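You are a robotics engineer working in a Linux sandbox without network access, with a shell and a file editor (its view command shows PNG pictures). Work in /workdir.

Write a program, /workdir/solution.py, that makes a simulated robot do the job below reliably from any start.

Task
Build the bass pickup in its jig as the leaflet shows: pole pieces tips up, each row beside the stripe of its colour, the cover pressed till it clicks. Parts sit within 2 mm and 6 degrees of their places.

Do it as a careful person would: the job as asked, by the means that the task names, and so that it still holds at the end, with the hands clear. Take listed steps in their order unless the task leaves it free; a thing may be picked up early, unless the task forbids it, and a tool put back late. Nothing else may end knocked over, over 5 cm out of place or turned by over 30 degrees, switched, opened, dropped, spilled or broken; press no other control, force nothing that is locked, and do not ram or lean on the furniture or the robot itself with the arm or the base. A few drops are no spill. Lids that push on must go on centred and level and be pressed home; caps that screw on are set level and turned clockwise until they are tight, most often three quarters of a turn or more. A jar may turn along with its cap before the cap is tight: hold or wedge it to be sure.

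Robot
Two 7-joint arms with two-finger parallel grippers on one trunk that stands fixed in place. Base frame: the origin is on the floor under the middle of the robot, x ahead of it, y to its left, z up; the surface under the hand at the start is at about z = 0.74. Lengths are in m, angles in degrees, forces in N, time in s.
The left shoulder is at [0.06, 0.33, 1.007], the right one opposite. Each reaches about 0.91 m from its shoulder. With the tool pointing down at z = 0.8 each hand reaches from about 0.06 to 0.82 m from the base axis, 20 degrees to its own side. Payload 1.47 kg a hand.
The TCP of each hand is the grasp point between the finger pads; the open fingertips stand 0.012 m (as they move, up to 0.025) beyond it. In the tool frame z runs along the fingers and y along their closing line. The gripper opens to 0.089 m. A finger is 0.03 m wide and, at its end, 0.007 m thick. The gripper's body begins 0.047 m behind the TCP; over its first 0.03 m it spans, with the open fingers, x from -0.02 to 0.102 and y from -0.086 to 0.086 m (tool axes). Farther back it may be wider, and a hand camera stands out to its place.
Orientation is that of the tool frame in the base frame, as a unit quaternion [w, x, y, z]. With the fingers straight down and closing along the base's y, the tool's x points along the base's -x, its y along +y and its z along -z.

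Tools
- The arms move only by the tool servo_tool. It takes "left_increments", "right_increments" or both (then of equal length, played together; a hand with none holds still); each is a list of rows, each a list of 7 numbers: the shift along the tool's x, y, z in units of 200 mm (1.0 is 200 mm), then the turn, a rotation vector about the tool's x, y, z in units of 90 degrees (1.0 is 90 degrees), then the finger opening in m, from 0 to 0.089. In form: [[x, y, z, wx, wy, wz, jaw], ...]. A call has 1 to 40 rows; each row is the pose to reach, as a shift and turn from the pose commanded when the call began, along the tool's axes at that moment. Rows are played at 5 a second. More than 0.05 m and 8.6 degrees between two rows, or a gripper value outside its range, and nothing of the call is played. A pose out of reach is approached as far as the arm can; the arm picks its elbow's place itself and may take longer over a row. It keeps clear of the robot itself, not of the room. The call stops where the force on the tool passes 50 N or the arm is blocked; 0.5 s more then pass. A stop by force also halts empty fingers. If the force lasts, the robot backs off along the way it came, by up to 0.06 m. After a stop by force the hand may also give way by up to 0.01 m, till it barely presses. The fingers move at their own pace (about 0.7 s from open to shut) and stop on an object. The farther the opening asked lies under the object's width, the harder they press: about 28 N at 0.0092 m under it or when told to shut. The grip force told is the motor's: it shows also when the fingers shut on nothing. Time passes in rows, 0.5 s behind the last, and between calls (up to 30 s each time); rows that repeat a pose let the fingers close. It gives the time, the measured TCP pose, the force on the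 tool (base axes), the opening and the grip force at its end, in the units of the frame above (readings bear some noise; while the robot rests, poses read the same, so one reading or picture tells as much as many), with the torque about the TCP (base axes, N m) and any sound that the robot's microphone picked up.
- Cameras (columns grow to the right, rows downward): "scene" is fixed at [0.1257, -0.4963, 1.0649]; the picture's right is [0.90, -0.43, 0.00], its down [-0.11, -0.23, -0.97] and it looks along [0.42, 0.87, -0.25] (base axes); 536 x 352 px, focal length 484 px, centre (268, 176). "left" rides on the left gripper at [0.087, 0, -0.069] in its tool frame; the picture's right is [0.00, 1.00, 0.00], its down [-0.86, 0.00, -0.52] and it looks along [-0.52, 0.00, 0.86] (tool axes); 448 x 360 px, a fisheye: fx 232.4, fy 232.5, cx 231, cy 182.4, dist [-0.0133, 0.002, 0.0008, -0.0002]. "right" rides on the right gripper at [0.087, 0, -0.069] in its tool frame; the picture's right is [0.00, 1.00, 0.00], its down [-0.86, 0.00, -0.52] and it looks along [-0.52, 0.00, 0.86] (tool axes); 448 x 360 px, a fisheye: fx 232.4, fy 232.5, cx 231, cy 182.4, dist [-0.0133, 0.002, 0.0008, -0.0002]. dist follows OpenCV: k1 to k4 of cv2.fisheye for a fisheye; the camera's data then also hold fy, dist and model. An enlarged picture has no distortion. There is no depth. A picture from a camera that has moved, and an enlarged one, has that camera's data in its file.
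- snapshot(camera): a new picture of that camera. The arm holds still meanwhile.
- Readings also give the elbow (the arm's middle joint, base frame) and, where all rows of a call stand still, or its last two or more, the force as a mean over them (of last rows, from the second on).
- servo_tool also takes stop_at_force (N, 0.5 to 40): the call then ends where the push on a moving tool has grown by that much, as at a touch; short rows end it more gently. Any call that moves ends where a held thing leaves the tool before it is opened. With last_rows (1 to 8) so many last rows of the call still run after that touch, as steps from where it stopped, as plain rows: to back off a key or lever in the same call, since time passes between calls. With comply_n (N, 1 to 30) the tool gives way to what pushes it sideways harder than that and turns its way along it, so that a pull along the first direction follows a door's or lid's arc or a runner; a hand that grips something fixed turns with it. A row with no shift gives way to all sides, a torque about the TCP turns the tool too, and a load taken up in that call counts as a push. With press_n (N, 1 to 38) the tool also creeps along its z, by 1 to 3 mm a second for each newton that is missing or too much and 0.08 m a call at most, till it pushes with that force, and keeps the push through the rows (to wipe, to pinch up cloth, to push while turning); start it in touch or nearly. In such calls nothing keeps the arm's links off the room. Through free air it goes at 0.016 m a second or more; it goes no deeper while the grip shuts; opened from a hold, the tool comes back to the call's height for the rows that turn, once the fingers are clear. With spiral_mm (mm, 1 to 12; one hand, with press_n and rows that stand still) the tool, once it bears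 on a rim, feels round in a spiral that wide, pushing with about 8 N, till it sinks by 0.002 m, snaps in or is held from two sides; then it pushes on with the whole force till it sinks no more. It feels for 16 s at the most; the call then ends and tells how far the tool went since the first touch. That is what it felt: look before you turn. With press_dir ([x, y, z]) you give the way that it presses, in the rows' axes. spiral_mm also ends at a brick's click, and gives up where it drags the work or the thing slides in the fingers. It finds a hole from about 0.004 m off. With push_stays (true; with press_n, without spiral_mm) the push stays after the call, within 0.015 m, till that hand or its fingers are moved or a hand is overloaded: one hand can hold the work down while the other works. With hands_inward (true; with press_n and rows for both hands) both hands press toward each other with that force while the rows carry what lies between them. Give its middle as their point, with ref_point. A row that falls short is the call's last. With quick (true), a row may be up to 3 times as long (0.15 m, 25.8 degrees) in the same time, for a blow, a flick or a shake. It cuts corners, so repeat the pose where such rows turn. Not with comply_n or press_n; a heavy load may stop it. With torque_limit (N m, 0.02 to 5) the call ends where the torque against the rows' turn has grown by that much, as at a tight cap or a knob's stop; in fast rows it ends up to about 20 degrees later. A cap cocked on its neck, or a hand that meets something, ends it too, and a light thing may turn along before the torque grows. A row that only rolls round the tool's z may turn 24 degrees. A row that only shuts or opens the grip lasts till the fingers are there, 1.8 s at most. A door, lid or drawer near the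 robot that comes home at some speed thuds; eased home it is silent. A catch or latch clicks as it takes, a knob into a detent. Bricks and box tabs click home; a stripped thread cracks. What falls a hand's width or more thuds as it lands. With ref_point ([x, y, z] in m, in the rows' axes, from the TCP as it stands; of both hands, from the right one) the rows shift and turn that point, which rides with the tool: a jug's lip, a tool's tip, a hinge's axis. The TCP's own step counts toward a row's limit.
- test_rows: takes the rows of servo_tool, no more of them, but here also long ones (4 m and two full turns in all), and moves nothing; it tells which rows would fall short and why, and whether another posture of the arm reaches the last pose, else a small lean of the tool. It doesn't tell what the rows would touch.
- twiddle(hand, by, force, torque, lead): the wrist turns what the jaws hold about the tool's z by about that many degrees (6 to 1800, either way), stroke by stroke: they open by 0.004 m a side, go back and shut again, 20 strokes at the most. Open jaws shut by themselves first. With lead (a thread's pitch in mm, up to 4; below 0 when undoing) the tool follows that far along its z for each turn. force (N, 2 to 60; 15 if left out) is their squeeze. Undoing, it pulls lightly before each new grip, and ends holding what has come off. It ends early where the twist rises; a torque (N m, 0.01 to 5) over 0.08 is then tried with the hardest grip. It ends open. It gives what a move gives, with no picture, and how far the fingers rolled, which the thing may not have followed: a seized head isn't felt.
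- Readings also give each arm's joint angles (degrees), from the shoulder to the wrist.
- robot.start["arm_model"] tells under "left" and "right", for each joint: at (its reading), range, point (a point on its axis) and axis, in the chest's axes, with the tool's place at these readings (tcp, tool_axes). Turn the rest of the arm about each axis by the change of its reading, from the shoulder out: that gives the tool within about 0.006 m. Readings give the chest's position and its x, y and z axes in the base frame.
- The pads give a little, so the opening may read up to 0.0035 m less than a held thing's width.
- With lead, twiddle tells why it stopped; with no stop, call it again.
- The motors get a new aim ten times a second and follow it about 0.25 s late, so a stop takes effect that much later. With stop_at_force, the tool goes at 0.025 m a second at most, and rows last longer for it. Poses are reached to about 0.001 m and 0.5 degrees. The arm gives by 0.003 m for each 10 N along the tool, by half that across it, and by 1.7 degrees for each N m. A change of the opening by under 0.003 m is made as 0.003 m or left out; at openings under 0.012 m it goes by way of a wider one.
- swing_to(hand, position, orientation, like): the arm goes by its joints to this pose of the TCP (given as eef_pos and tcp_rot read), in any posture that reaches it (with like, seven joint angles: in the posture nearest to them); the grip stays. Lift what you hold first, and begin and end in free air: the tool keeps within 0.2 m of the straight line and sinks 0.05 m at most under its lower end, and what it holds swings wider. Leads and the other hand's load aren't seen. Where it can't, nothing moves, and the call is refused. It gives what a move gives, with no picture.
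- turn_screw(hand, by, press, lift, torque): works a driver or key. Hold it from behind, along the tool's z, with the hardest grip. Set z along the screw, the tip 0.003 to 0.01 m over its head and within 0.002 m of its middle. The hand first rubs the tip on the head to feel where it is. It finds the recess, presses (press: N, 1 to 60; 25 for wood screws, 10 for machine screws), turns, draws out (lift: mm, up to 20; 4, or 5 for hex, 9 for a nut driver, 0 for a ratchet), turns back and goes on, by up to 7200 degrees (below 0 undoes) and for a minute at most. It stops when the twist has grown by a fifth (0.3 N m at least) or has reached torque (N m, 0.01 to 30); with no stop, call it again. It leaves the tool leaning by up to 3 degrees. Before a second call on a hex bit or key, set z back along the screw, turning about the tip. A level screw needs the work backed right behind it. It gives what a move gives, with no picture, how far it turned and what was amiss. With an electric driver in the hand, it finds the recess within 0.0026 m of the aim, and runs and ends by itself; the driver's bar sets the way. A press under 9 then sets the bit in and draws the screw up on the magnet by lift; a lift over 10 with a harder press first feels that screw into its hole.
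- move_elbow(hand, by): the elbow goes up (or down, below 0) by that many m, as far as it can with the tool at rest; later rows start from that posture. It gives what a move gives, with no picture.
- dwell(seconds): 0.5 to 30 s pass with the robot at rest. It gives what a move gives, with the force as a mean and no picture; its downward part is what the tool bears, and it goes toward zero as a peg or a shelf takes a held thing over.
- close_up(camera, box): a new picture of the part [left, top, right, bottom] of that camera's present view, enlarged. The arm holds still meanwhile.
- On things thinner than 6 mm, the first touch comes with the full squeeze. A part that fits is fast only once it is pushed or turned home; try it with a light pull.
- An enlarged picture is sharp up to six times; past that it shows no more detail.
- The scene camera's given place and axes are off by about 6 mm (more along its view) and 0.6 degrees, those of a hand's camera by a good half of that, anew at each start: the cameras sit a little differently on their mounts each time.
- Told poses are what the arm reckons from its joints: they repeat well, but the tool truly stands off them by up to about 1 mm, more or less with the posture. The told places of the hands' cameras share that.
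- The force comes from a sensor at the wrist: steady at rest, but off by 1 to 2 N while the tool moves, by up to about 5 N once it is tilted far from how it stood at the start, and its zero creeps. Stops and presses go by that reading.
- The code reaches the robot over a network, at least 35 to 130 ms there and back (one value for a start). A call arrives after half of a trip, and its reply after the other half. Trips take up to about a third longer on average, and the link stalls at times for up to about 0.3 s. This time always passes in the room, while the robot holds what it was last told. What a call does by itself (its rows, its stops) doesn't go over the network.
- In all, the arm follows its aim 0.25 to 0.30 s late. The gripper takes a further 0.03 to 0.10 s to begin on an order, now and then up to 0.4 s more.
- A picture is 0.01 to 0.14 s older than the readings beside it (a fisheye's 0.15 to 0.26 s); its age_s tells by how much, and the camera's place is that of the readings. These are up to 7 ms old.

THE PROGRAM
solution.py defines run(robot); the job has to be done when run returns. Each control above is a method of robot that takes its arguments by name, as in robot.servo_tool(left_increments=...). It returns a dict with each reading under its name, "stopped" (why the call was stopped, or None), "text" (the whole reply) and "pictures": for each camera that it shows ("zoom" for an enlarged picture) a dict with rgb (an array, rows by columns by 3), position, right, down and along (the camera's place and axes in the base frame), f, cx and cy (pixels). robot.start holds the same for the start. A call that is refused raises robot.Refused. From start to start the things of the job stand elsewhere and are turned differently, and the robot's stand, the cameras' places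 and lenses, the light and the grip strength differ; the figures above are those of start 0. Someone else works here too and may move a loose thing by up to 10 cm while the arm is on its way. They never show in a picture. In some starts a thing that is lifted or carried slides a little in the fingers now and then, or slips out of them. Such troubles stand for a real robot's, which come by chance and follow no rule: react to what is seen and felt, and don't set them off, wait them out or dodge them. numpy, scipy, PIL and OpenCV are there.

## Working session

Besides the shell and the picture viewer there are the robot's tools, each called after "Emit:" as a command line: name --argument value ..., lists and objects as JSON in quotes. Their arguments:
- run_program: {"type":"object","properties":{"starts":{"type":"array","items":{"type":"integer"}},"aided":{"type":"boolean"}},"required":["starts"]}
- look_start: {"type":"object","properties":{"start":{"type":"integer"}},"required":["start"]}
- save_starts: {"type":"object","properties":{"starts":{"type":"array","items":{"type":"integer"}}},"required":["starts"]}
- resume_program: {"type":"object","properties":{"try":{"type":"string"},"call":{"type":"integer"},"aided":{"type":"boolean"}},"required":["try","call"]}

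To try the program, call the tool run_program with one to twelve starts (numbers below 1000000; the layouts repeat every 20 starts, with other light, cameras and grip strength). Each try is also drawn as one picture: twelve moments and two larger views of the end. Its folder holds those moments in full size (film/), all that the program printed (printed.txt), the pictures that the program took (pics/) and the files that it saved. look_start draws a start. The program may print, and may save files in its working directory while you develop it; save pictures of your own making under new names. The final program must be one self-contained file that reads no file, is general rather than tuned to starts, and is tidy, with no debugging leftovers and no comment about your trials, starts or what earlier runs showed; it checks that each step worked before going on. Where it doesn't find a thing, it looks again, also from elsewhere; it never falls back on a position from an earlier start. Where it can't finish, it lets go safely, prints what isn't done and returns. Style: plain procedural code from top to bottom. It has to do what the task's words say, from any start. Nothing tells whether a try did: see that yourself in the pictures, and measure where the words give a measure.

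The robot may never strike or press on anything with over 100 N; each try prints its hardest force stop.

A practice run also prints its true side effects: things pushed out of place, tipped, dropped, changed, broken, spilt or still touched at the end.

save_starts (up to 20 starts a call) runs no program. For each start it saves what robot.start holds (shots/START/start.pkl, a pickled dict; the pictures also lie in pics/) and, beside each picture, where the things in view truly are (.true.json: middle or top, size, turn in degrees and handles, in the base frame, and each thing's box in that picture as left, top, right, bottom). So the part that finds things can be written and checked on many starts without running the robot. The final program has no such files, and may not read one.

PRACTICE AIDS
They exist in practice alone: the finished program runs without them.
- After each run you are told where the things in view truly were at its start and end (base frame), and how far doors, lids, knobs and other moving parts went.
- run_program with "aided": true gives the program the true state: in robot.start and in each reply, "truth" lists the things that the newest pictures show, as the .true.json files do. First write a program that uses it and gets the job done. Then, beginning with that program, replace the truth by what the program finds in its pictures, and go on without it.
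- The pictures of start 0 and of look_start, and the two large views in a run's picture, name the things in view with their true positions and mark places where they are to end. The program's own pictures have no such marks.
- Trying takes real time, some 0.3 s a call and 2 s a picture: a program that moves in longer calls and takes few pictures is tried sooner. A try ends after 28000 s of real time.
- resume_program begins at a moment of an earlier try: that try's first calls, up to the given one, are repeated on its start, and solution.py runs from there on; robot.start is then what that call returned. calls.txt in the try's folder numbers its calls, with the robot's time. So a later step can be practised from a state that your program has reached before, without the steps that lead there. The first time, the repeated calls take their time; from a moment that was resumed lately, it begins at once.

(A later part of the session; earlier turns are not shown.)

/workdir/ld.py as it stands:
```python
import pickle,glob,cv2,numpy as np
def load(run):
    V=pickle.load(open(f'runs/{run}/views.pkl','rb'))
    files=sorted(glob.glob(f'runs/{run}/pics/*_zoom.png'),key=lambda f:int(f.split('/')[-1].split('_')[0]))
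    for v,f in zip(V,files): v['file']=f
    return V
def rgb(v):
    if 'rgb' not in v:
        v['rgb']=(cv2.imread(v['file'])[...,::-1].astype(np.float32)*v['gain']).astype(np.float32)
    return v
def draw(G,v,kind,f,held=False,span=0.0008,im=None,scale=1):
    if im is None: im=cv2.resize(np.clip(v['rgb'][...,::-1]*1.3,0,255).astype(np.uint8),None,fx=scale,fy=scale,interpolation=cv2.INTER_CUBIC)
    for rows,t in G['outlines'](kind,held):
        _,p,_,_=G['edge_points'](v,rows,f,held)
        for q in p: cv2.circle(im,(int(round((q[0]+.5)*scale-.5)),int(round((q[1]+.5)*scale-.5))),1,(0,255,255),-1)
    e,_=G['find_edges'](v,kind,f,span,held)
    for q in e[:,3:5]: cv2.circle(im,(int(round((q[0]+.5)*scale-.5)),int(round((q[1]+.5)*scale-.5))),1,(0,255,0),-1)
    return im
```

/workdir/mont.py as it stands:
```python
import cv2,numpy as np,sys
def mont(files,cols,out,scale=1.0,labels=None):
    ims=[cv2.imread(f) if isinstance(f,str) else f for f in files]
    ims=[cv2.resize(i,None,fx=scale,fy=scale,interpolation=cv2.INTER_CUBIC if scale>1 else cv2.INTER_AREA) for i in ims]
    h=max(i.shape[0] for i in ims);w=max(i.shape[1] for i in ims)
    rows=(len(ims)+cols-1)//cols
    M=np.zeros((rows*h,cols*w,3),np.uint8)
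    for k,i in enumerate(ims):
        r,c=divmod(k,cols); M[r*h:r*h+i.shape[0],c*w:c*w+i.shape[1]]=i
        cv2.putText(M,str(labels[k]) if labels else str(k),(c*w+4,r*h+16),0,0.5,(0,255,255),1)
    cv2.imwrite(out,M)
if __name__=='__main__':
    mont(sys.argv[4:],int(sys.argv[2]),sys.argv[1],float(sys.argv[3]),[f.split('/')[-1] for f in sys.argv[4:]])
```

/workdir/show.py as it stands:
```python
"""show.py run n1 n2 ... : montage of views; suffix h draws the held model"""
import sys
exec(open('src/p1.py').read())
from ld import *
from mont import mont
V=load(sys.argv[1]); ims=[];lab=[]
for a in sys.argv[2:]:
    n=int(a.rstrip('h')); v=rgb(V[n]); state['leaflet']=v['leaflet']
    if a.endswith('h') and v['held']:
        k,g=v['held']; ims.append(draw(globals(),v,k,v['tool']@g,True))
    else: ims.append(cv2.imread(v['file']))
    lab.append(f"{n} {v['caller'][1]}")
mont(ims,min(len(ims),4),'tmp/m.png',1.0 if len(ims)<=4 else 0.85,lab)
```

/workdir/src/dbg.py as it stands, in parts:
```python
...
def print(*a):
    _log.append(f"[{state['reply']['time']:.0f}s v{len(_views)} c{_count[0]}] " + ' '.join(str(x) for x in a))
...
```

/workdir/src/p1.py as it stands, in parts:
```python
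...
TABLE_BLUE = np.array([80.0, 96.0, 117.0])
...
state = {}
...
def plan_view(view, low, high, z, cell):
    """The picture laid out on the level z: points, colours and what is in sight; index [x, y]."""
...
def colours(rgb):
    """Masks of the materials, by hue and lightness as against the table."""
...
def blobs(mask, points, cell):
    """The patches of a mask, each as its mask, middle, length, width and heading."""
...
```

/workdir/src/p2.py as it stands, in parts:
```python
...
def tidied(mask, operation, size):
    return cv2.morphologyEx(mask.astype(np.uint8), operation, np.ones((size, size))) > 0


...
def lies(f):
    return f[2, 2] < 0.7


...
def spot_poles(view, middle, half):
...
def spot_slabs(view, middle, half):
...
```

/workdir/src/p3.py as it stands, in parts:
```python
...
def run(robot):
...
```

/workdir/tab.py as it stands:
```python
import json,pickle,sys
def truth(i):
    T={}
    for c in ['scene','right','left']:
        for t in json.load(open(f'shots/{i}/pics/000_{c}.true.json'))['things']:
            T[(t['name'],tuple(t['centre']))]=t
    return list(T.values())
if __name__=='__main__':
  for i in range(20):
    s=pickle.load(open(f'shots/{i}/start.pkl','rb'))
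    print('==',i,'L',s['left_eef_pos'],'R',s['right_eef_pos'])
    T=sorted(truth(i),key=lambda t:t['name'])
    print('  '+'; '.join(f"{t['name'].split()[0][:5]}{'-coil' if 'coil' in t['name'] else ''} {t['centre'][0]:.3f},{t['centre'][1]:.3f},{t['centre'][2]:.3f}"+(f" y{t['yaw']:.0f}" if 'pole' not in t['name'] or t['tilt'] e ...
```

```bash
cd /workdir; cat > lg.sh <<'E'
#!/bin/bash
# lg.sh run [pattern]
grep -h -E "${2:-down|felt|inspect|hole|held|NO ROUTE|LOST|Not done|REFUSED|set aside|real|heard|sound|blocked|limit|jig}" runs/$1*/log.txt | sed 's/  */ /g; s/np\.//g' | cut -c1-${W:-170}
E
chmod +x lg.sh; ./lg.sh 020_start0
```

```text
[28s v7 c18] calib z 757.3273443954395 felt 752.73309019301
[28s v7 c18] jig [578.6269 269.7558 752.7336] -90.14 corr [ 0.2407 -0.0135 0.8704] [0.2344 0.0687 0.1464] med 0.054 6
[55s v18 c43] held plate change [ 0.576 -1.2588 -0.2693] [-0.0001 -0. -0.214 ] share 0.96
[57s v18 c45] down plate 0 touched True left 0.11 xy [ 0.2588 -0.1057] F [0.0, 0.1, 0.1]
[64s v18 c50] plate felt 0.09946282009809515
[65s v19 c52] inspect plate [ 0.0686 0.3471 -0. ] 0.22 share 0.87
[82s v22 c64] held coil change [ 0.1331 -1.0616 -0.7096] [ 0. 0.0001 -0.0684] share 0.99
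[85s v22 c66] down coil 0 touched True left -0.39 xy [0.3377 0.3159] F [0.4, 0.1, 0.3]
[92s v22 c71] coil felt -0.09995430785303405
[93s v23 c73] inspect coil [ 0.134 0.2912 -0.0003] -0.08 share 0.85
[127s v37 c104] held coil change [-0.6243 -1.2807 -0.5949] [-0. 0.0001 -0.1842] share 0.87
[130s v37 c106] down coil 0 touched True left 3.93 xy [0.1583 0.2281] F [0.0, 0.2, 0.2]
[137s v37 c111] coil felt -0.19995430785313406
[138s v38 c113] inspect coil [ 0.2691 0.356 -0.0003] -0.31 share 0.78
[155s v41 c125] held red change [ 0.1809 -0.0695 0.0556] [ 0.3372 3.5431 -0.0118] share 0.51
[155s v41 c125] hole [0.3227 0.2648] 1.0
[157s v41 c127] down red 0 touched True left 14.23 xy [-0.2322 -0.0786] F [0.2, 0.4, -0.2]
[159s v42 c129] held red change [ 1.9217 -0.4462 -1.267 ] [-2.7047 -3.4856 -0.0945] share 0.6
[159s v42 c129] hole [ 0.1531 -0.6477] 1.0
[162s v42 c131] down red 1 touched True left 2.1 xy [0.3439 0.2146] F [-0.1, 0.3, 0.5]
[165s v43 c135] inspect red [-0.0357 0.46 -0.0001] -0.0 share 1.0
[177s v46 c146] held red change [ 0.4622 -0.3545 -0.5307] [-1.6389 -3.3074 -0.0572] share 0.66
[177s v46 c146] hole [ 0.2898 -0.6171] 1.0
[180s v46 c148] down red 0 touched True left 3.81 xy [ 0.2224 -0.3238] F [-0.1, -0.3, 0.8]
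[183s v47 c152] inspect red [ 0.0269 0.1631 -0. ] 0.0 share 0.92
[196s v50 c163] held red change [ 0.3172 -0.8091 -0.0011] [0.1232 0.1397 0. ] share 0.94
[196s v50 c163] hole [ 0.2753 -0.4532] 1.0
[199s v50 c165] down red 0 touched True left 3.63 xy [ 0.1524 -0.2362] F [0.1, 0.0, 0.2]
[203s v51 c169] inspect red [-0.1076 0.6292 -0. ] 0.0 share 0.7
[216s v54 c180] held red change [ 0.4036 -0.709 -0.0437] [-0.5107 -0.0226 -0. ] share 0.73
[216s v54 c180] hole [ 0.41 -0.8283] 1.0
[219s v54 c182] down red 0 touched True left 3.58 xy [ 0.0699 -0.235 ] F [-0.1, -0.1, 0.7]
[223s v55 c186] inspect red [-0.2684 -0.4595 -0. ] 0.0 share 1.0
[236s v58 c197] held blue change [-0.3777 -0.3629 1.7024] [ 1.3066 3.8132 -0.0456] share 0.52
[236s v58 c197] hole [ 0.6094 -0.2264] 1.0
[239s v58 c199] down blue 0 touched True left 16.15 xy [0.8433 0.0529] F [0.0, 0.4, 0.5]
[240s v59 c201] held blue change [ 2.2713 -0.8604 -0.0157] [-0.6637 -3.5884 -0.0232] share 0.85
[240s v59 c201] hole [ 0.4091 -0.1874] 1.0
[243s v59 c203] down blue 1 touched True left 2.94 xy [ 0.2652 -0.7387] F [0.0, 0.3, 0.8]
[247s v60 c207] inspect blue [-0.3582 0.4178 -0. ] -0.0 share 0.98
[258s v63 c218] held blue change [-0.712 -0.3855 1.3667] [-0.1554 2.9528 0.0054] share 0.59
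[258s v63 c218] hole [ 0.5435 -0.2937] 1.0
[261s v63 c220] down blue 0 touched True left 16.18 xy [-0.0261 -0.0412] F [0.0, 0.3, 0.3]
[262s v64 c222] held blue change [ 2.3544 -0.563 -0.9168] [ 0.7315 -1.9978 0.0064] share 0.97
[262s v64 c222] hole [-0.5024 0.09 ] 1.0
[264s v64 c224] down blue 1 touched True left 11.8 xy [0.1244 0.5999] F [0.1, 0.4, -0.2]
[266s v65 c226] held blue change [-0.8613 -0.4835 -1.776 ] [ 0.3299 -2.3413 0.0058] share 0.95
[266s v65 c226] hole [ 0.1434 -0.2558] 1.0
[269s v65 c228] down blue 2 touched True left 2.15 xy [0.0443 0.6108] F [0.0, -0.2, 0.2]
[273s v66 c232] inspect blue [-0.6924 0.0343 0. ] -0.0 share 0.55
[285s v69 c243] held blue change [-2.1201 -0.3848 3.065 ] [ 0.3148 2.0228 -0.0082] share 0.6
[285s v69 c243] hole [ 0.6097 -0.3205] 1.0
[287s v69 c245] down blue 0 touched True left 17.23 xy [0.0668 0.058 ] F [-0.2, 0.0, 0.6]
[288s v70 c247] held blue change [ 1.7752 -0.8384 -2.3312] [ 0.8699 -2.368 0.0076] share 0.9
[288s v70 c247] hole [-0.0357 0.2223] 1.0
[291s v70 c249] down blue 1 touched True left 4.41 xy [-0.2377 -0.144 ] F [0.4, -0.1, 0.6]
[295s v71 c253] inspect blue [-1.1174 -0.9449 -0. ] -0.0 share 0.62
[324s v90 c288] held blue change [ 0.0441 -0.7722 -0.0322] [-1.1839 -0.5098 -0. ] share 0.69
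[324s v90 c288] hole [1.0932 0.4752] 1.0
[327s v90 c290] down blue 0 touched True left 3.5 xy [ 0.1873 -0.1352] F [0.3, -0.1, 0.4]
[331s v91 c294] inspect blue [-1.449 -1.0492 -0. ] -0.0 share 1.0
[376s v119 c339] Not done: no cover part could be found and taken.
[378s v119 c340] real 766 views 119
```

```bash
cd /workdir && grep -v "servo_tool\|swing_to\|route 1" runs/020_start0/log.txt | sed 's/  */ /g; s/np\.//g' | awk 'NR<=4 || /v2[3-9] |v3[0-5] |v7[1-9] |v8[0-7] |v9[1-9]|v1[01][0-9] /' | cut -c1-420; echo; grep -v "servo_tool\|swing_to\|route 1" runs/020_start2/log.txt | sed 's/  */ /g; s/np\.//g' | cut -c1-420 | grep -v "held\|gripped\|stereo" | head -50
```

```text
[28s v7 c18] calib z 757.3273443954395 felt 752.73309019301
[28s v7 c18] jig [578.6269 269.7558 752.7336] -90.14 corr [ 0.2407 -0.0135 0.8704] [0.2344 0.0687 0.1464] med 0.054 6
[36s v15 c31] things red [ 0.608 -0.0408 0.7578] 1.00; plate [0.5137 0.4839 0.7548] 0.98; red [0.4354 0.2459 0.7578] 0.73; blue [0.4682 0.0028 0.7578] 0.70; cover [0.667 0.083 0.756] 0.70; red [0.431 0.0835 0.7578] 0.65; red [0.6551 0.171 0.7578] 0.53; blue [0.4189 0.1184 0.7578] 0.52; coil [0.6892 0.3162 0.7532] 0.48; blue [0.492 0.1939 0.7578] 0.47
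[44s v16 c34] first look plate [0.5137 0.4839 0.7548] moved 0.0012 (array([0.5149, 0.484 , 0.7548]), 1.0, False_)
[93s v23 c73] inspect coil [ 0.134 0.2912 -0.0003] -0.08 share 0.85
[107s v32 c88] first look coil [0.441 0.295 0.7527] moved 0.0008 (array([0.4418, 0.295 , 0.7543]), 0.74, False_)
[107s v32 c88] way {'stance': array([ 0.4418, 0.295 , 0.7747, 187.8 , 0. ]), 'opening': 0.0306, 'square': True, 'cost': float64(0.00019560009795859762), 'gap': 0.012008431911033042, 'merit': float64(0.0048043999020414025)}
[109s v33 c90] stereo height 0.07604043136512188
[109s v33 c90] second look [-0.0201 0.0011 0.0979] height 14.02281212940959 share 0.0
[114s v34 c93] first look coil [0.4418 0.295 0.7543] moved 0.073 (array([0.4694, 0.3626, 0.7534]), 0.86, False_)
[115s v35 c95] first look coil [0.4694 0.3626 0.7534] moved 0.0003 (array([0.4691, 0.3625, 0.7543]), 0.72, False_)
[115s v35 c95] way {'stance': array([ 0.4691, 0.3625, 0.7747, 185.3471, 0. ]), 'opening': 0.0306, 'square': True, 'cost': float64(0.0001906942235822983), 'gap': 0.04284280826471216, 'merit': float64(0.004809305776417702)}
[295s v71 c253] inspect blue [-1.1174 -0.9449 -0. ] -0.0 share 0.62
[331s v91 c294] inspect blue [-1.449 -1.0492 -0. ] -0.0 share 1.0
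[336s v92 c297] first look cover [0.6668 0.0811 0.7556] moved 1 None
[350s v101 c311] first look cover [0.6669 0.0825 0.7559] moved 1 None
[361s v110 c325] first look cover [0.6671 0.0822 0.7556] moved 1 None
[365s v110 c326] off plan [ 54. 16. -74. 108. 16. 68. -152.] [-4. -3. 5. 0. -3. -1. 2.]
[376s v119 c339] first look cover [0.6675 0.0825 0.7549] moved 1 None
[376s v119 c339] Not done: no cover part could be found and taken.
[378s v119 c340] real 766 views 119

[24s v7 c18] calib z 751.1314372233371 felt 752.9330901930099
[24s v7 c18] jig [527.7136 170.3007 752.9329] -89.89 corr [-0.4807 1.1124 3.0926] [0.0378 0.0336 0.0898] med 0.049 6
[32s v15 c31] things red [0.3969 0.135 0.758 ] 1.00; blue [0.4178 0.1793 0.758 ] 1.00; red [0.5542 0.0021 0.758 ] 1.00; plate [0.581 0.3371 0.7562] 0.99; red [ 0.4292 -0.0458 0.7635] 0.80; cover [0.6203 0.0193 0.7552] 0.78; coil [0.342 0.3105 0.7528] 0.74; blue [ 0.5628 -0.0831 0.758 ] 0.58; coil [0.4414 0.2987 0.7538] 0.55; red [0.6198 0.1346 0.758 ] 0.55; blue [0.3578 0.1813 0.758 ] 0.53; blue [0.4462 0.106 0.758 ]
[38s v16 c34] first look plate [0.581 0.3371 0.7562] moved 0.0017 (array([0.5815, 0.3387, 0.7562]), 1.0, False_)
[38s v16 c34] way {'stance': array([ 0.5815, 0.3387, 0.7725, 111.6674, 0. ]), 'opening': 0.06, 'square': True, 'cost': float64(4.333483281892802e-05), 'gap': 0.05, 'merit': float64(0.004956665167181072)}
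[40s v17 c36] second look [ 0.0399 -0.3458 -0.9444] height 14.686812421275231 share 0.98
[50s v18 c45] down plate 0 touched True left 0.38 xy [0.4703 0.1502] F [0.2, 0.0, 0.0]
[57s v18 c50] plate felt -0.09976557372592953
[59s v19 c52] inspect plate [-0.4881 0.4543 -0.0001] 0.06 share 0.76
[63s v20 c55] first look coil [0.342 0.3105 0.7528] moved 0.0035 (array([0.3455, 0.3104, 0.755 ]), 0.67, False_)
[63s v20 c55] way {'stance': array([ 0.3455, 0.3104, 0.7755, 72.7246, 0. ]), 'opening': 0.0306, 'square': True, 'cost': float64(3.455089885442362e-05), 'gap': 0.02058245988477747, 'merit': float64(0.0049654491011455765)}
[65s v21 c57] second look [-0.4974 0.7373 -0.0372] height 14.447327327016147 share 0.77
[77s v22 c66] down coil 0 touched True left 0.46 xy [0.3068 0.2215] F [-0.2, 0.6, 0.5]
[84s v22 c71] coil felt 8.988755562100437e-05
[85s v23 c73] inspect coil [ 0.398 0.6982 -0.0001] 0.1 share 0.94
[89s v24 c76] first look coil [0.4414 0.2987 0.7538] moved 0.0014 (array([0.4426, 0.2994, 0.7542]), 0.71, False_)
[89s v24 c76] way {'stance': array([ 0.4426, 0.2994, 0.7747, 159.6358, 0. ]), 'opening': 0.0306, 'square': True, 'cost': float64(0.00013927162205693407), 'gap': 0.03756690167708982, 'merit': float64(0.004860728377943066)}
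[91s v25 c78] second look [-0.0439 -0.3091 0.398 ] height 14.06565450306363 share 0.77
[98s v26 c84] first look coil [0.4425 0.2991 0.7546] moved 0.0002 (array([0.4424, 0.299 , 0.7541]), 0.77, False_)
[98s v26 c84] way {'stance': array([ 0.4424, 0.299 , 0.7746, 159.9693, 0. ]), 'opening': 0.0306, 'square': True, 'cost': float64(0.0001399385256272643), 'gap': 0.03884720501289998, 'merit': float64(0.004860061474372736)}
[103s v27 c88] first look coil [0.4424 0.299 0.7541] moved 0.0002 (array([0.4425, 0.2991, 0.7539]), 0.71, False_)
[103s v27 c88] way {'stance': array([ 0.4425, 0.2991, 0.7743, 159.8008, 0. ]), 'opening': 0.0306, 'square': True, 'cost': float64(0.00013960167850532353), 'gap': 0.03891421507841047, 'merit': float64(0.0048603983214946765)}
[105s v28 c90] second look [-0.143 0.0386 0.8815] height 14.198677860142507 share 0.79
[113s v29 c96] first look coil [0.4423 0.2992 0.7547] moved 0.0003 (array([0.4426, 0.2992, 0.7544]), 0.72, False_)
[113s v29 c96] way {'stance': array([ 0.4426, 0.2992, 0.7749, 160.0037, 0. ]), 'opening': 0.0306, 'square': True, 'cost': float64(0.000140007473594887), 'gap': 0.03877979356579978, 'merit': float64(0.004859992526405113)}
[115s v30 c98] second look [-0.1481 0.1386 0.3151] height 14.20526764600616 share 0.81
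[121s v31 c104] first look coil [0.4425 0.2993 0.7547] moved 0.0002 (array([0.4425, 0.2992, 0.7542]), 0.75, False_)
[121s v31 c104] way {'stance': array([ 0.4425, 0.2992, 0.7747, 159.7356, 0. ]), 'opening': 0.0306, 'square': True, 'cost': float64(0.0001394712765686799), 'gap': 0.03890223737769476, 'merit': float64(0.00486052872343132)}
[127s v32 c108] first look coil [0.4425 0.2992 0.7542] moved 0.0002 (array([0.4425, 0.2993, 0.7538]), 0.72, False_)
[127s v32 c108] way {'stance': array([ 0.4425, 0.2993, 0.7743, 159.8221, 0. ]), 'opening': 0.0306, 'square': True, 'cost': float64(0.00013964427528196323), 'gap': 0.03901722465114014, 'merit': float64(0.004860355724718037)}
[128s v33 c110] second look [-0.0619 -0.0777 0.8804] height 14.180969613564187 share 0.79
[134s v34 c116] first look coil [0.4424 0.2993 0.7547] moved 0.0003 (array([0.4422, 0.2991, 0.7544]), 0.72, False_)
[134s v34 c116] way {'stance': array([ 0.4422, 0.2991, 0.7748, 159.9392, 0. ]), 'opening': 0.0306, 'square': True, 'cost': float64(0.00013987832835958658), 'gap': 0.0375512415270642, 'merit': float64(0.004860121671640414)}
[136s v35 c118] second look [0.2177 0.125 0.0565] height 13.888247407205512 share 0.81
[143s v36 c124] first look coil [0.4424 0.2993 0.7544] moved 0.0002 (array([0.4423, 0.299 , 0.7544]), 0.71, False_)
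[143s v36 c124] way {'stance': array([ 0.4423, 0.299 , 0.7749, 159.9982, 0. ]), 'opening': 0.0306, 'square': True, 'cost': float64(0.0001399963997378889), 'gap': 0.03873477444581134, 'merit': float64(0.004860003600262112)}
[145s v37 c126] second look [0.0336 0.124 0.1639] height 14.046121305286707 share 0.78
[151s v38 c132] first look coil [0.4423 0.2992 0.7546] moved 0.0007 (array([0.4422, 0.2985, 0.7542]), 0.77, False_)
[151s v38 c132] way {'stance': array([ 0.4422, 0.2985, 0.7746, 159.9141, 0. ]), 'opening': 0.0306, 'square': True, 'cost': float64(0.00013982820324980006), 'gap': 0.03840786383739979, 'merit': float64(0.0048601717967502005)}
[152s v39 c134] second look [0.213 0.6925 0.4922] height 14.137892506619565 share 0.79
[159s v40 c140] first look coil [0.4425 0.2992 0.7547] moved 0.0003 (array([0.4427, 0.2992, 0.7542]), 0.72, False_)
[159s v40 c140] way {'stance': array([ 0.4427, 0.2992, 0.7746, 160.0035, 0. ]), 'opening': 0.0306, 'square': True, 'cost': float64(0.0001400069574175395), 'gap': 0.03868081553835078, 'merit': float64(0.004859993042582461)}
[161s v41 c142] second look [-0.2131 -0.1037 0.5884] height 14.227430559106358 share 0.8
[167s v42 c148] first look coil [0.4425 0.2991 0.7548] moved 0.0002 (array([0.4426, 0.2992, 0.7542]), 0.71, False_)
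[167s v42 c148] way {'stance': array([ 0.4426, 0.2992, 0.7746, 159.8897, 0. ]), 'opening': 0.0306, 'square': True, 'cost': float64(0.00013977931910076852), 'gap': 0.03882419739164909, 'merit': float64(0.004860220680899231)}
[169s v43 c150] second look [-0.1812 -0.1247 0.5495] height 14.211359694499603 share 0.8
[175s v44 c156] first look coil [0.4424 0.2991 0.7547] moved 0.0003 (array([0.4422, 0.2989, 0.7541]), 0.76, False_)
[175s v44 c156] way {'stance': array([ 0.4422, 0.2989, 0.7746, 159.8844, 0. ]), 'opening': 0.0306, 'square': True, 'cost': float64(0.00013976886307854824), 'gap': 0.03738577113275908, 'merit': float64(0.004860231136921452)}
[177s v45 c158] second look [0.1384 0.28 0.4028] height 13.979543316827492 share 0.81
[182s v45 c162] Not done: no coil part could be found and taken.
```

```bash
cd /workdir && grep -E " c7[6-9]\]| c8[0-3]\]" runs/020_start2/log.txt | grep servo | sed 's/  */ /g; s/the commanded pose.*got//' | cut -c1-250; python show.py 020_start0 40h 45h 57h 68h 91 100 7 10
```

```text
[89s v24 c77] servo_tool [0.4427, 0.2994, 0.7961] stopped: None J [111.2, -9.8, -108.3, 145.8, -18.2, 32.5, -2.2] F [-0.3, 0.4, -0.3] []
[91s v25 c79] servo_tool [0.445, 0.3031, 0.7941] stopped: stopped in row 1 (left hand): the arm was blocked (forearm on something outside); the commanded pose is now the measured one J [118.3, -7.8, -115.4, 146.0, -16.1, 31.3, -4.0] F [-0.2, 0.2, -0.
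[93s v25 c80] servo_tool [0.4469, 0.3039, 0.785] stopped: stopped in row 5 (left hand): the arm was blocked (forearm on something outside); the commanded pose is now the measured one J [124.8, -9.6, -122.5, 145.9, -19.6, 29.7, -2.1] F [-0.4, 0.2, -0.
[95s v25 c81] servo_tool [0.4471, 0.3044, 0.785] stopped: None J [123.4, -10.4, -121.6, 145.4, -17.7, 30.3, -4.3] F [-0.2, 0.3, -0.1] []
[96s v25 c82] servo_tool [0.4084, 0.3105, 0.8383] stopped: None J [126.4, 19.0, -121.4, 151.0, 24.6, 41.7, -35.5] F [-0.3, 0.1, -0.1] []
```

View /workdir/tmp/m.png

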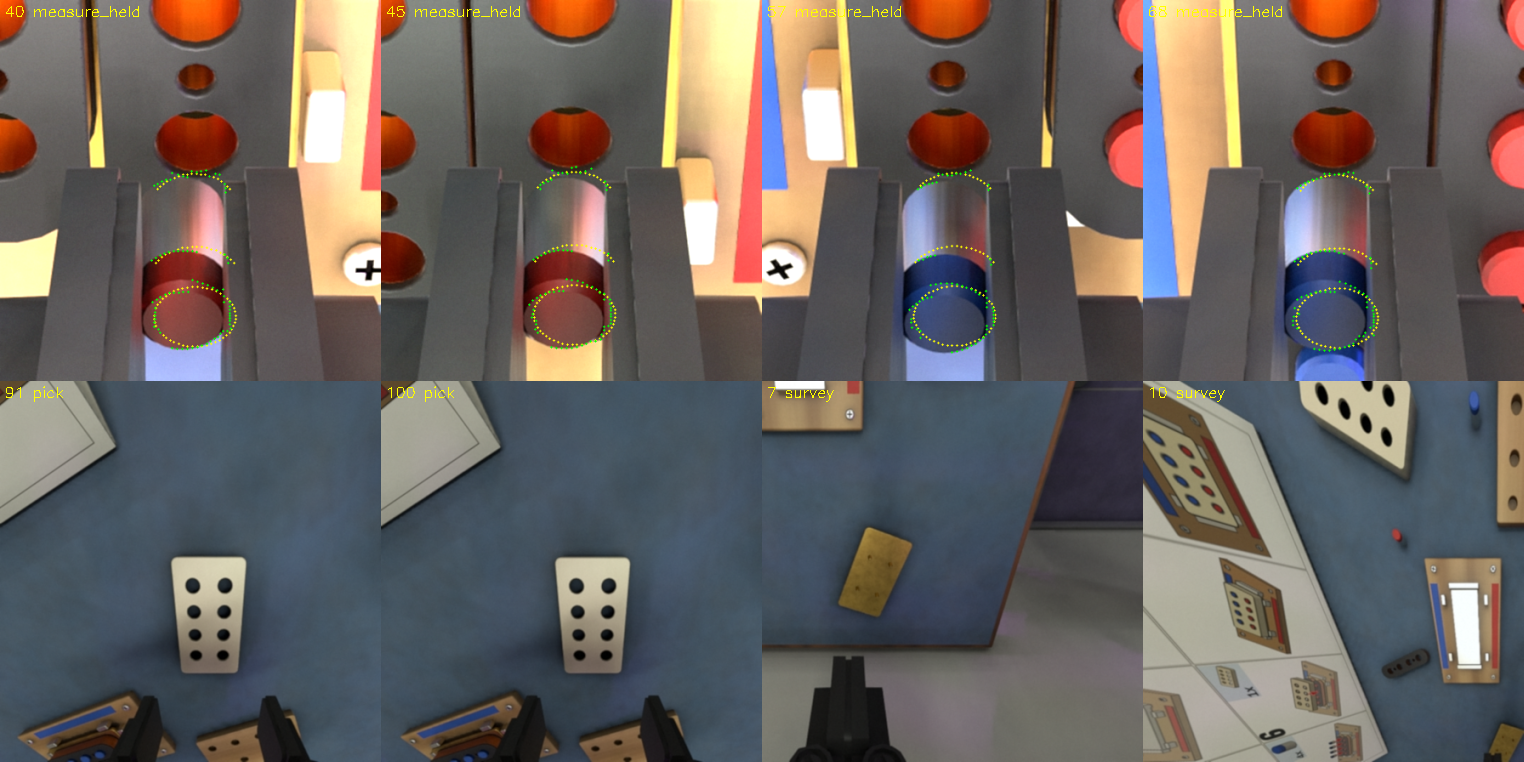

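```bash
cd /workdir && cat > off.py <<'E'
import sys, types, pickle
exec(''.join(open(f'/workdir/src/p{i}.py').read() for i in (1,2,3))); dbg=lambda *a: None
from ld import *
from mont import mont
from tab import truth
np.set_printoptions(precision=3, suppress=True, linewidth=200)
def opened(run):
    S=pickle.load(open(f'runs/{run}/state.pkl','rb')); state.clear(); state.update(S); state['held']=None
    return load(run)
E
cat > t_cov.py <<'E'
exec(open('off.py').read())
V=opened('020_start0'); v=rgb(V[91]); m=np.array([0.667,0.083,0.756])
points,im,seen=plan_view(v,m[:2]-0.085,m[:2]+0.085,0.756,0.0012)
M=colours(im)
L=np.log((im+4)/(TABLE_BLUE+4)); sel=(np.linalg.norm(points[...,:2]-m[:2],axis=-1)<0.025)&(L[...,1]>0.3)
print(np.percentile(L[sel][:,1],[5,50,95]),np.percentile((L[...,0]-L[...,1])[sel],[5,50,95]),np.percentile((L[...,2]-L[...,1])[sel],[5,50,95]))
for b in blobs(tidied(M['cover']&seen,cv2.MORPH_OPEN,3),points,0.0012): print(b[1:])
mont([cv2.resize(x,None,fx=3,fy=3,interpolation=cv2.INTER_NEAREST) for x in (np.clip(im[...,::-1],0,255).astype(np.uint8),np.dstack([M['cover'],M['wood'],seen]).astype(np.uint8)*200)],2,'tmp/m.png',1)
E
python t_cov.py
```

```text
[0.329 0.568 0.812] [0.232 0.256 0.289] [-0.301 -0.29  -0.277]
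(array([0.681, 0.077]), 0.0642087127685547, 0.052459021759033206, 156.3705596923828)
```

```bash
cd /workdir && cat > t_sur.py <<'E'
exec(open('off.py').read())
import glob,re
KIND={'brass':'plate','pickup coil':'coil','red-':'red','blue-':'blue','eight':'cover'}
def parts(start):
    out=[]
    for t in truth(start%20):
        for k,v in KIND.items():
            if t['name'].startswith(k): out.append((v,np.array(t['centre']),t['yaw']))
    return out
def check(run,show=None):
    V=opened(run); start=int(run.split('start')[1]); x,y=state['jig'][:2,3]
    idx=[n for n,v in enumerate(V) if v['caller'][1] in('survey','<listcomp>')][:8]
    mids=[np.array([x-0.02+dx,y+a,state['table']]) for a in (0.27,0.08,-0.11,-0.3) for dx in (-0.11,0.11)]
    found=[]
    for n,m in zip(idx,mids):
        v=rgb(V[n]); found+=[dict(t,n=n) for t in spot_slabs(v,m,0.19)+spot_poles(v,m,0.19)]
    P=parts(start); line=[]
    for k,c,yaw in P:
        hits=[t for t in found if t['kind']==k and np.linalg.norm(t['frame'][:2,3]-c[:2])<0.01]
        line.append(f"{k[:2]}:"+('/'.join(f"{t['share']:.1f}"[1:]+'L'*int(lies(t['frame'])) if t['share']<0.95 else '1'+'L'*int(lies(t['frame'])) for t in hits) or f'MISS{c[:2]}'))
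    false=[(t['kind'],t['frame'][:2,3],round(t['share'],2),t['n']) for t in found if not any(t['kind']==k and np.linalg.norm(t['frame'][:2,3]-c[:2])<0.01 for k,c,_ in P)]
    print(run,' '.join(line),'FALSE',false)
    return V,idx,mids
if __name__=='__main__':
    for r in sys.argv[1:]: check(r)
E
python t_sur.py 020_start0 020_start2 019_start3; python show.py 020_start0 7 8 9 10 11 12 13 14
```

```text
020_start0 pl:1/1 co:.5 co:MISS[0.441 0.296] re:.7/.5 bl:.5 bl:MISS[0.556 0.087] re:1/1 bl:.5 re:.5/.5 re:.7 bl:.7 co:.7/.6 FALSE []
020_start2 pl:1/.9 co:.6/.5 co:.7 re:1 bl:.5/.4 bl:.5 re:.8 bl:1 re:.6 re:1/1/.6 bl:.6/.5 co:.8 FALSE []
019_start3 pl:1/1/.9/.9 co:.6 co:.6/.5 re:.6/.6 bl:.7 bl:1/.8/1 re:.5 bl:1 re:.5 re:1/.8/.5/.5 bl:.7/.5 co:.9/.7 FALSE []
```

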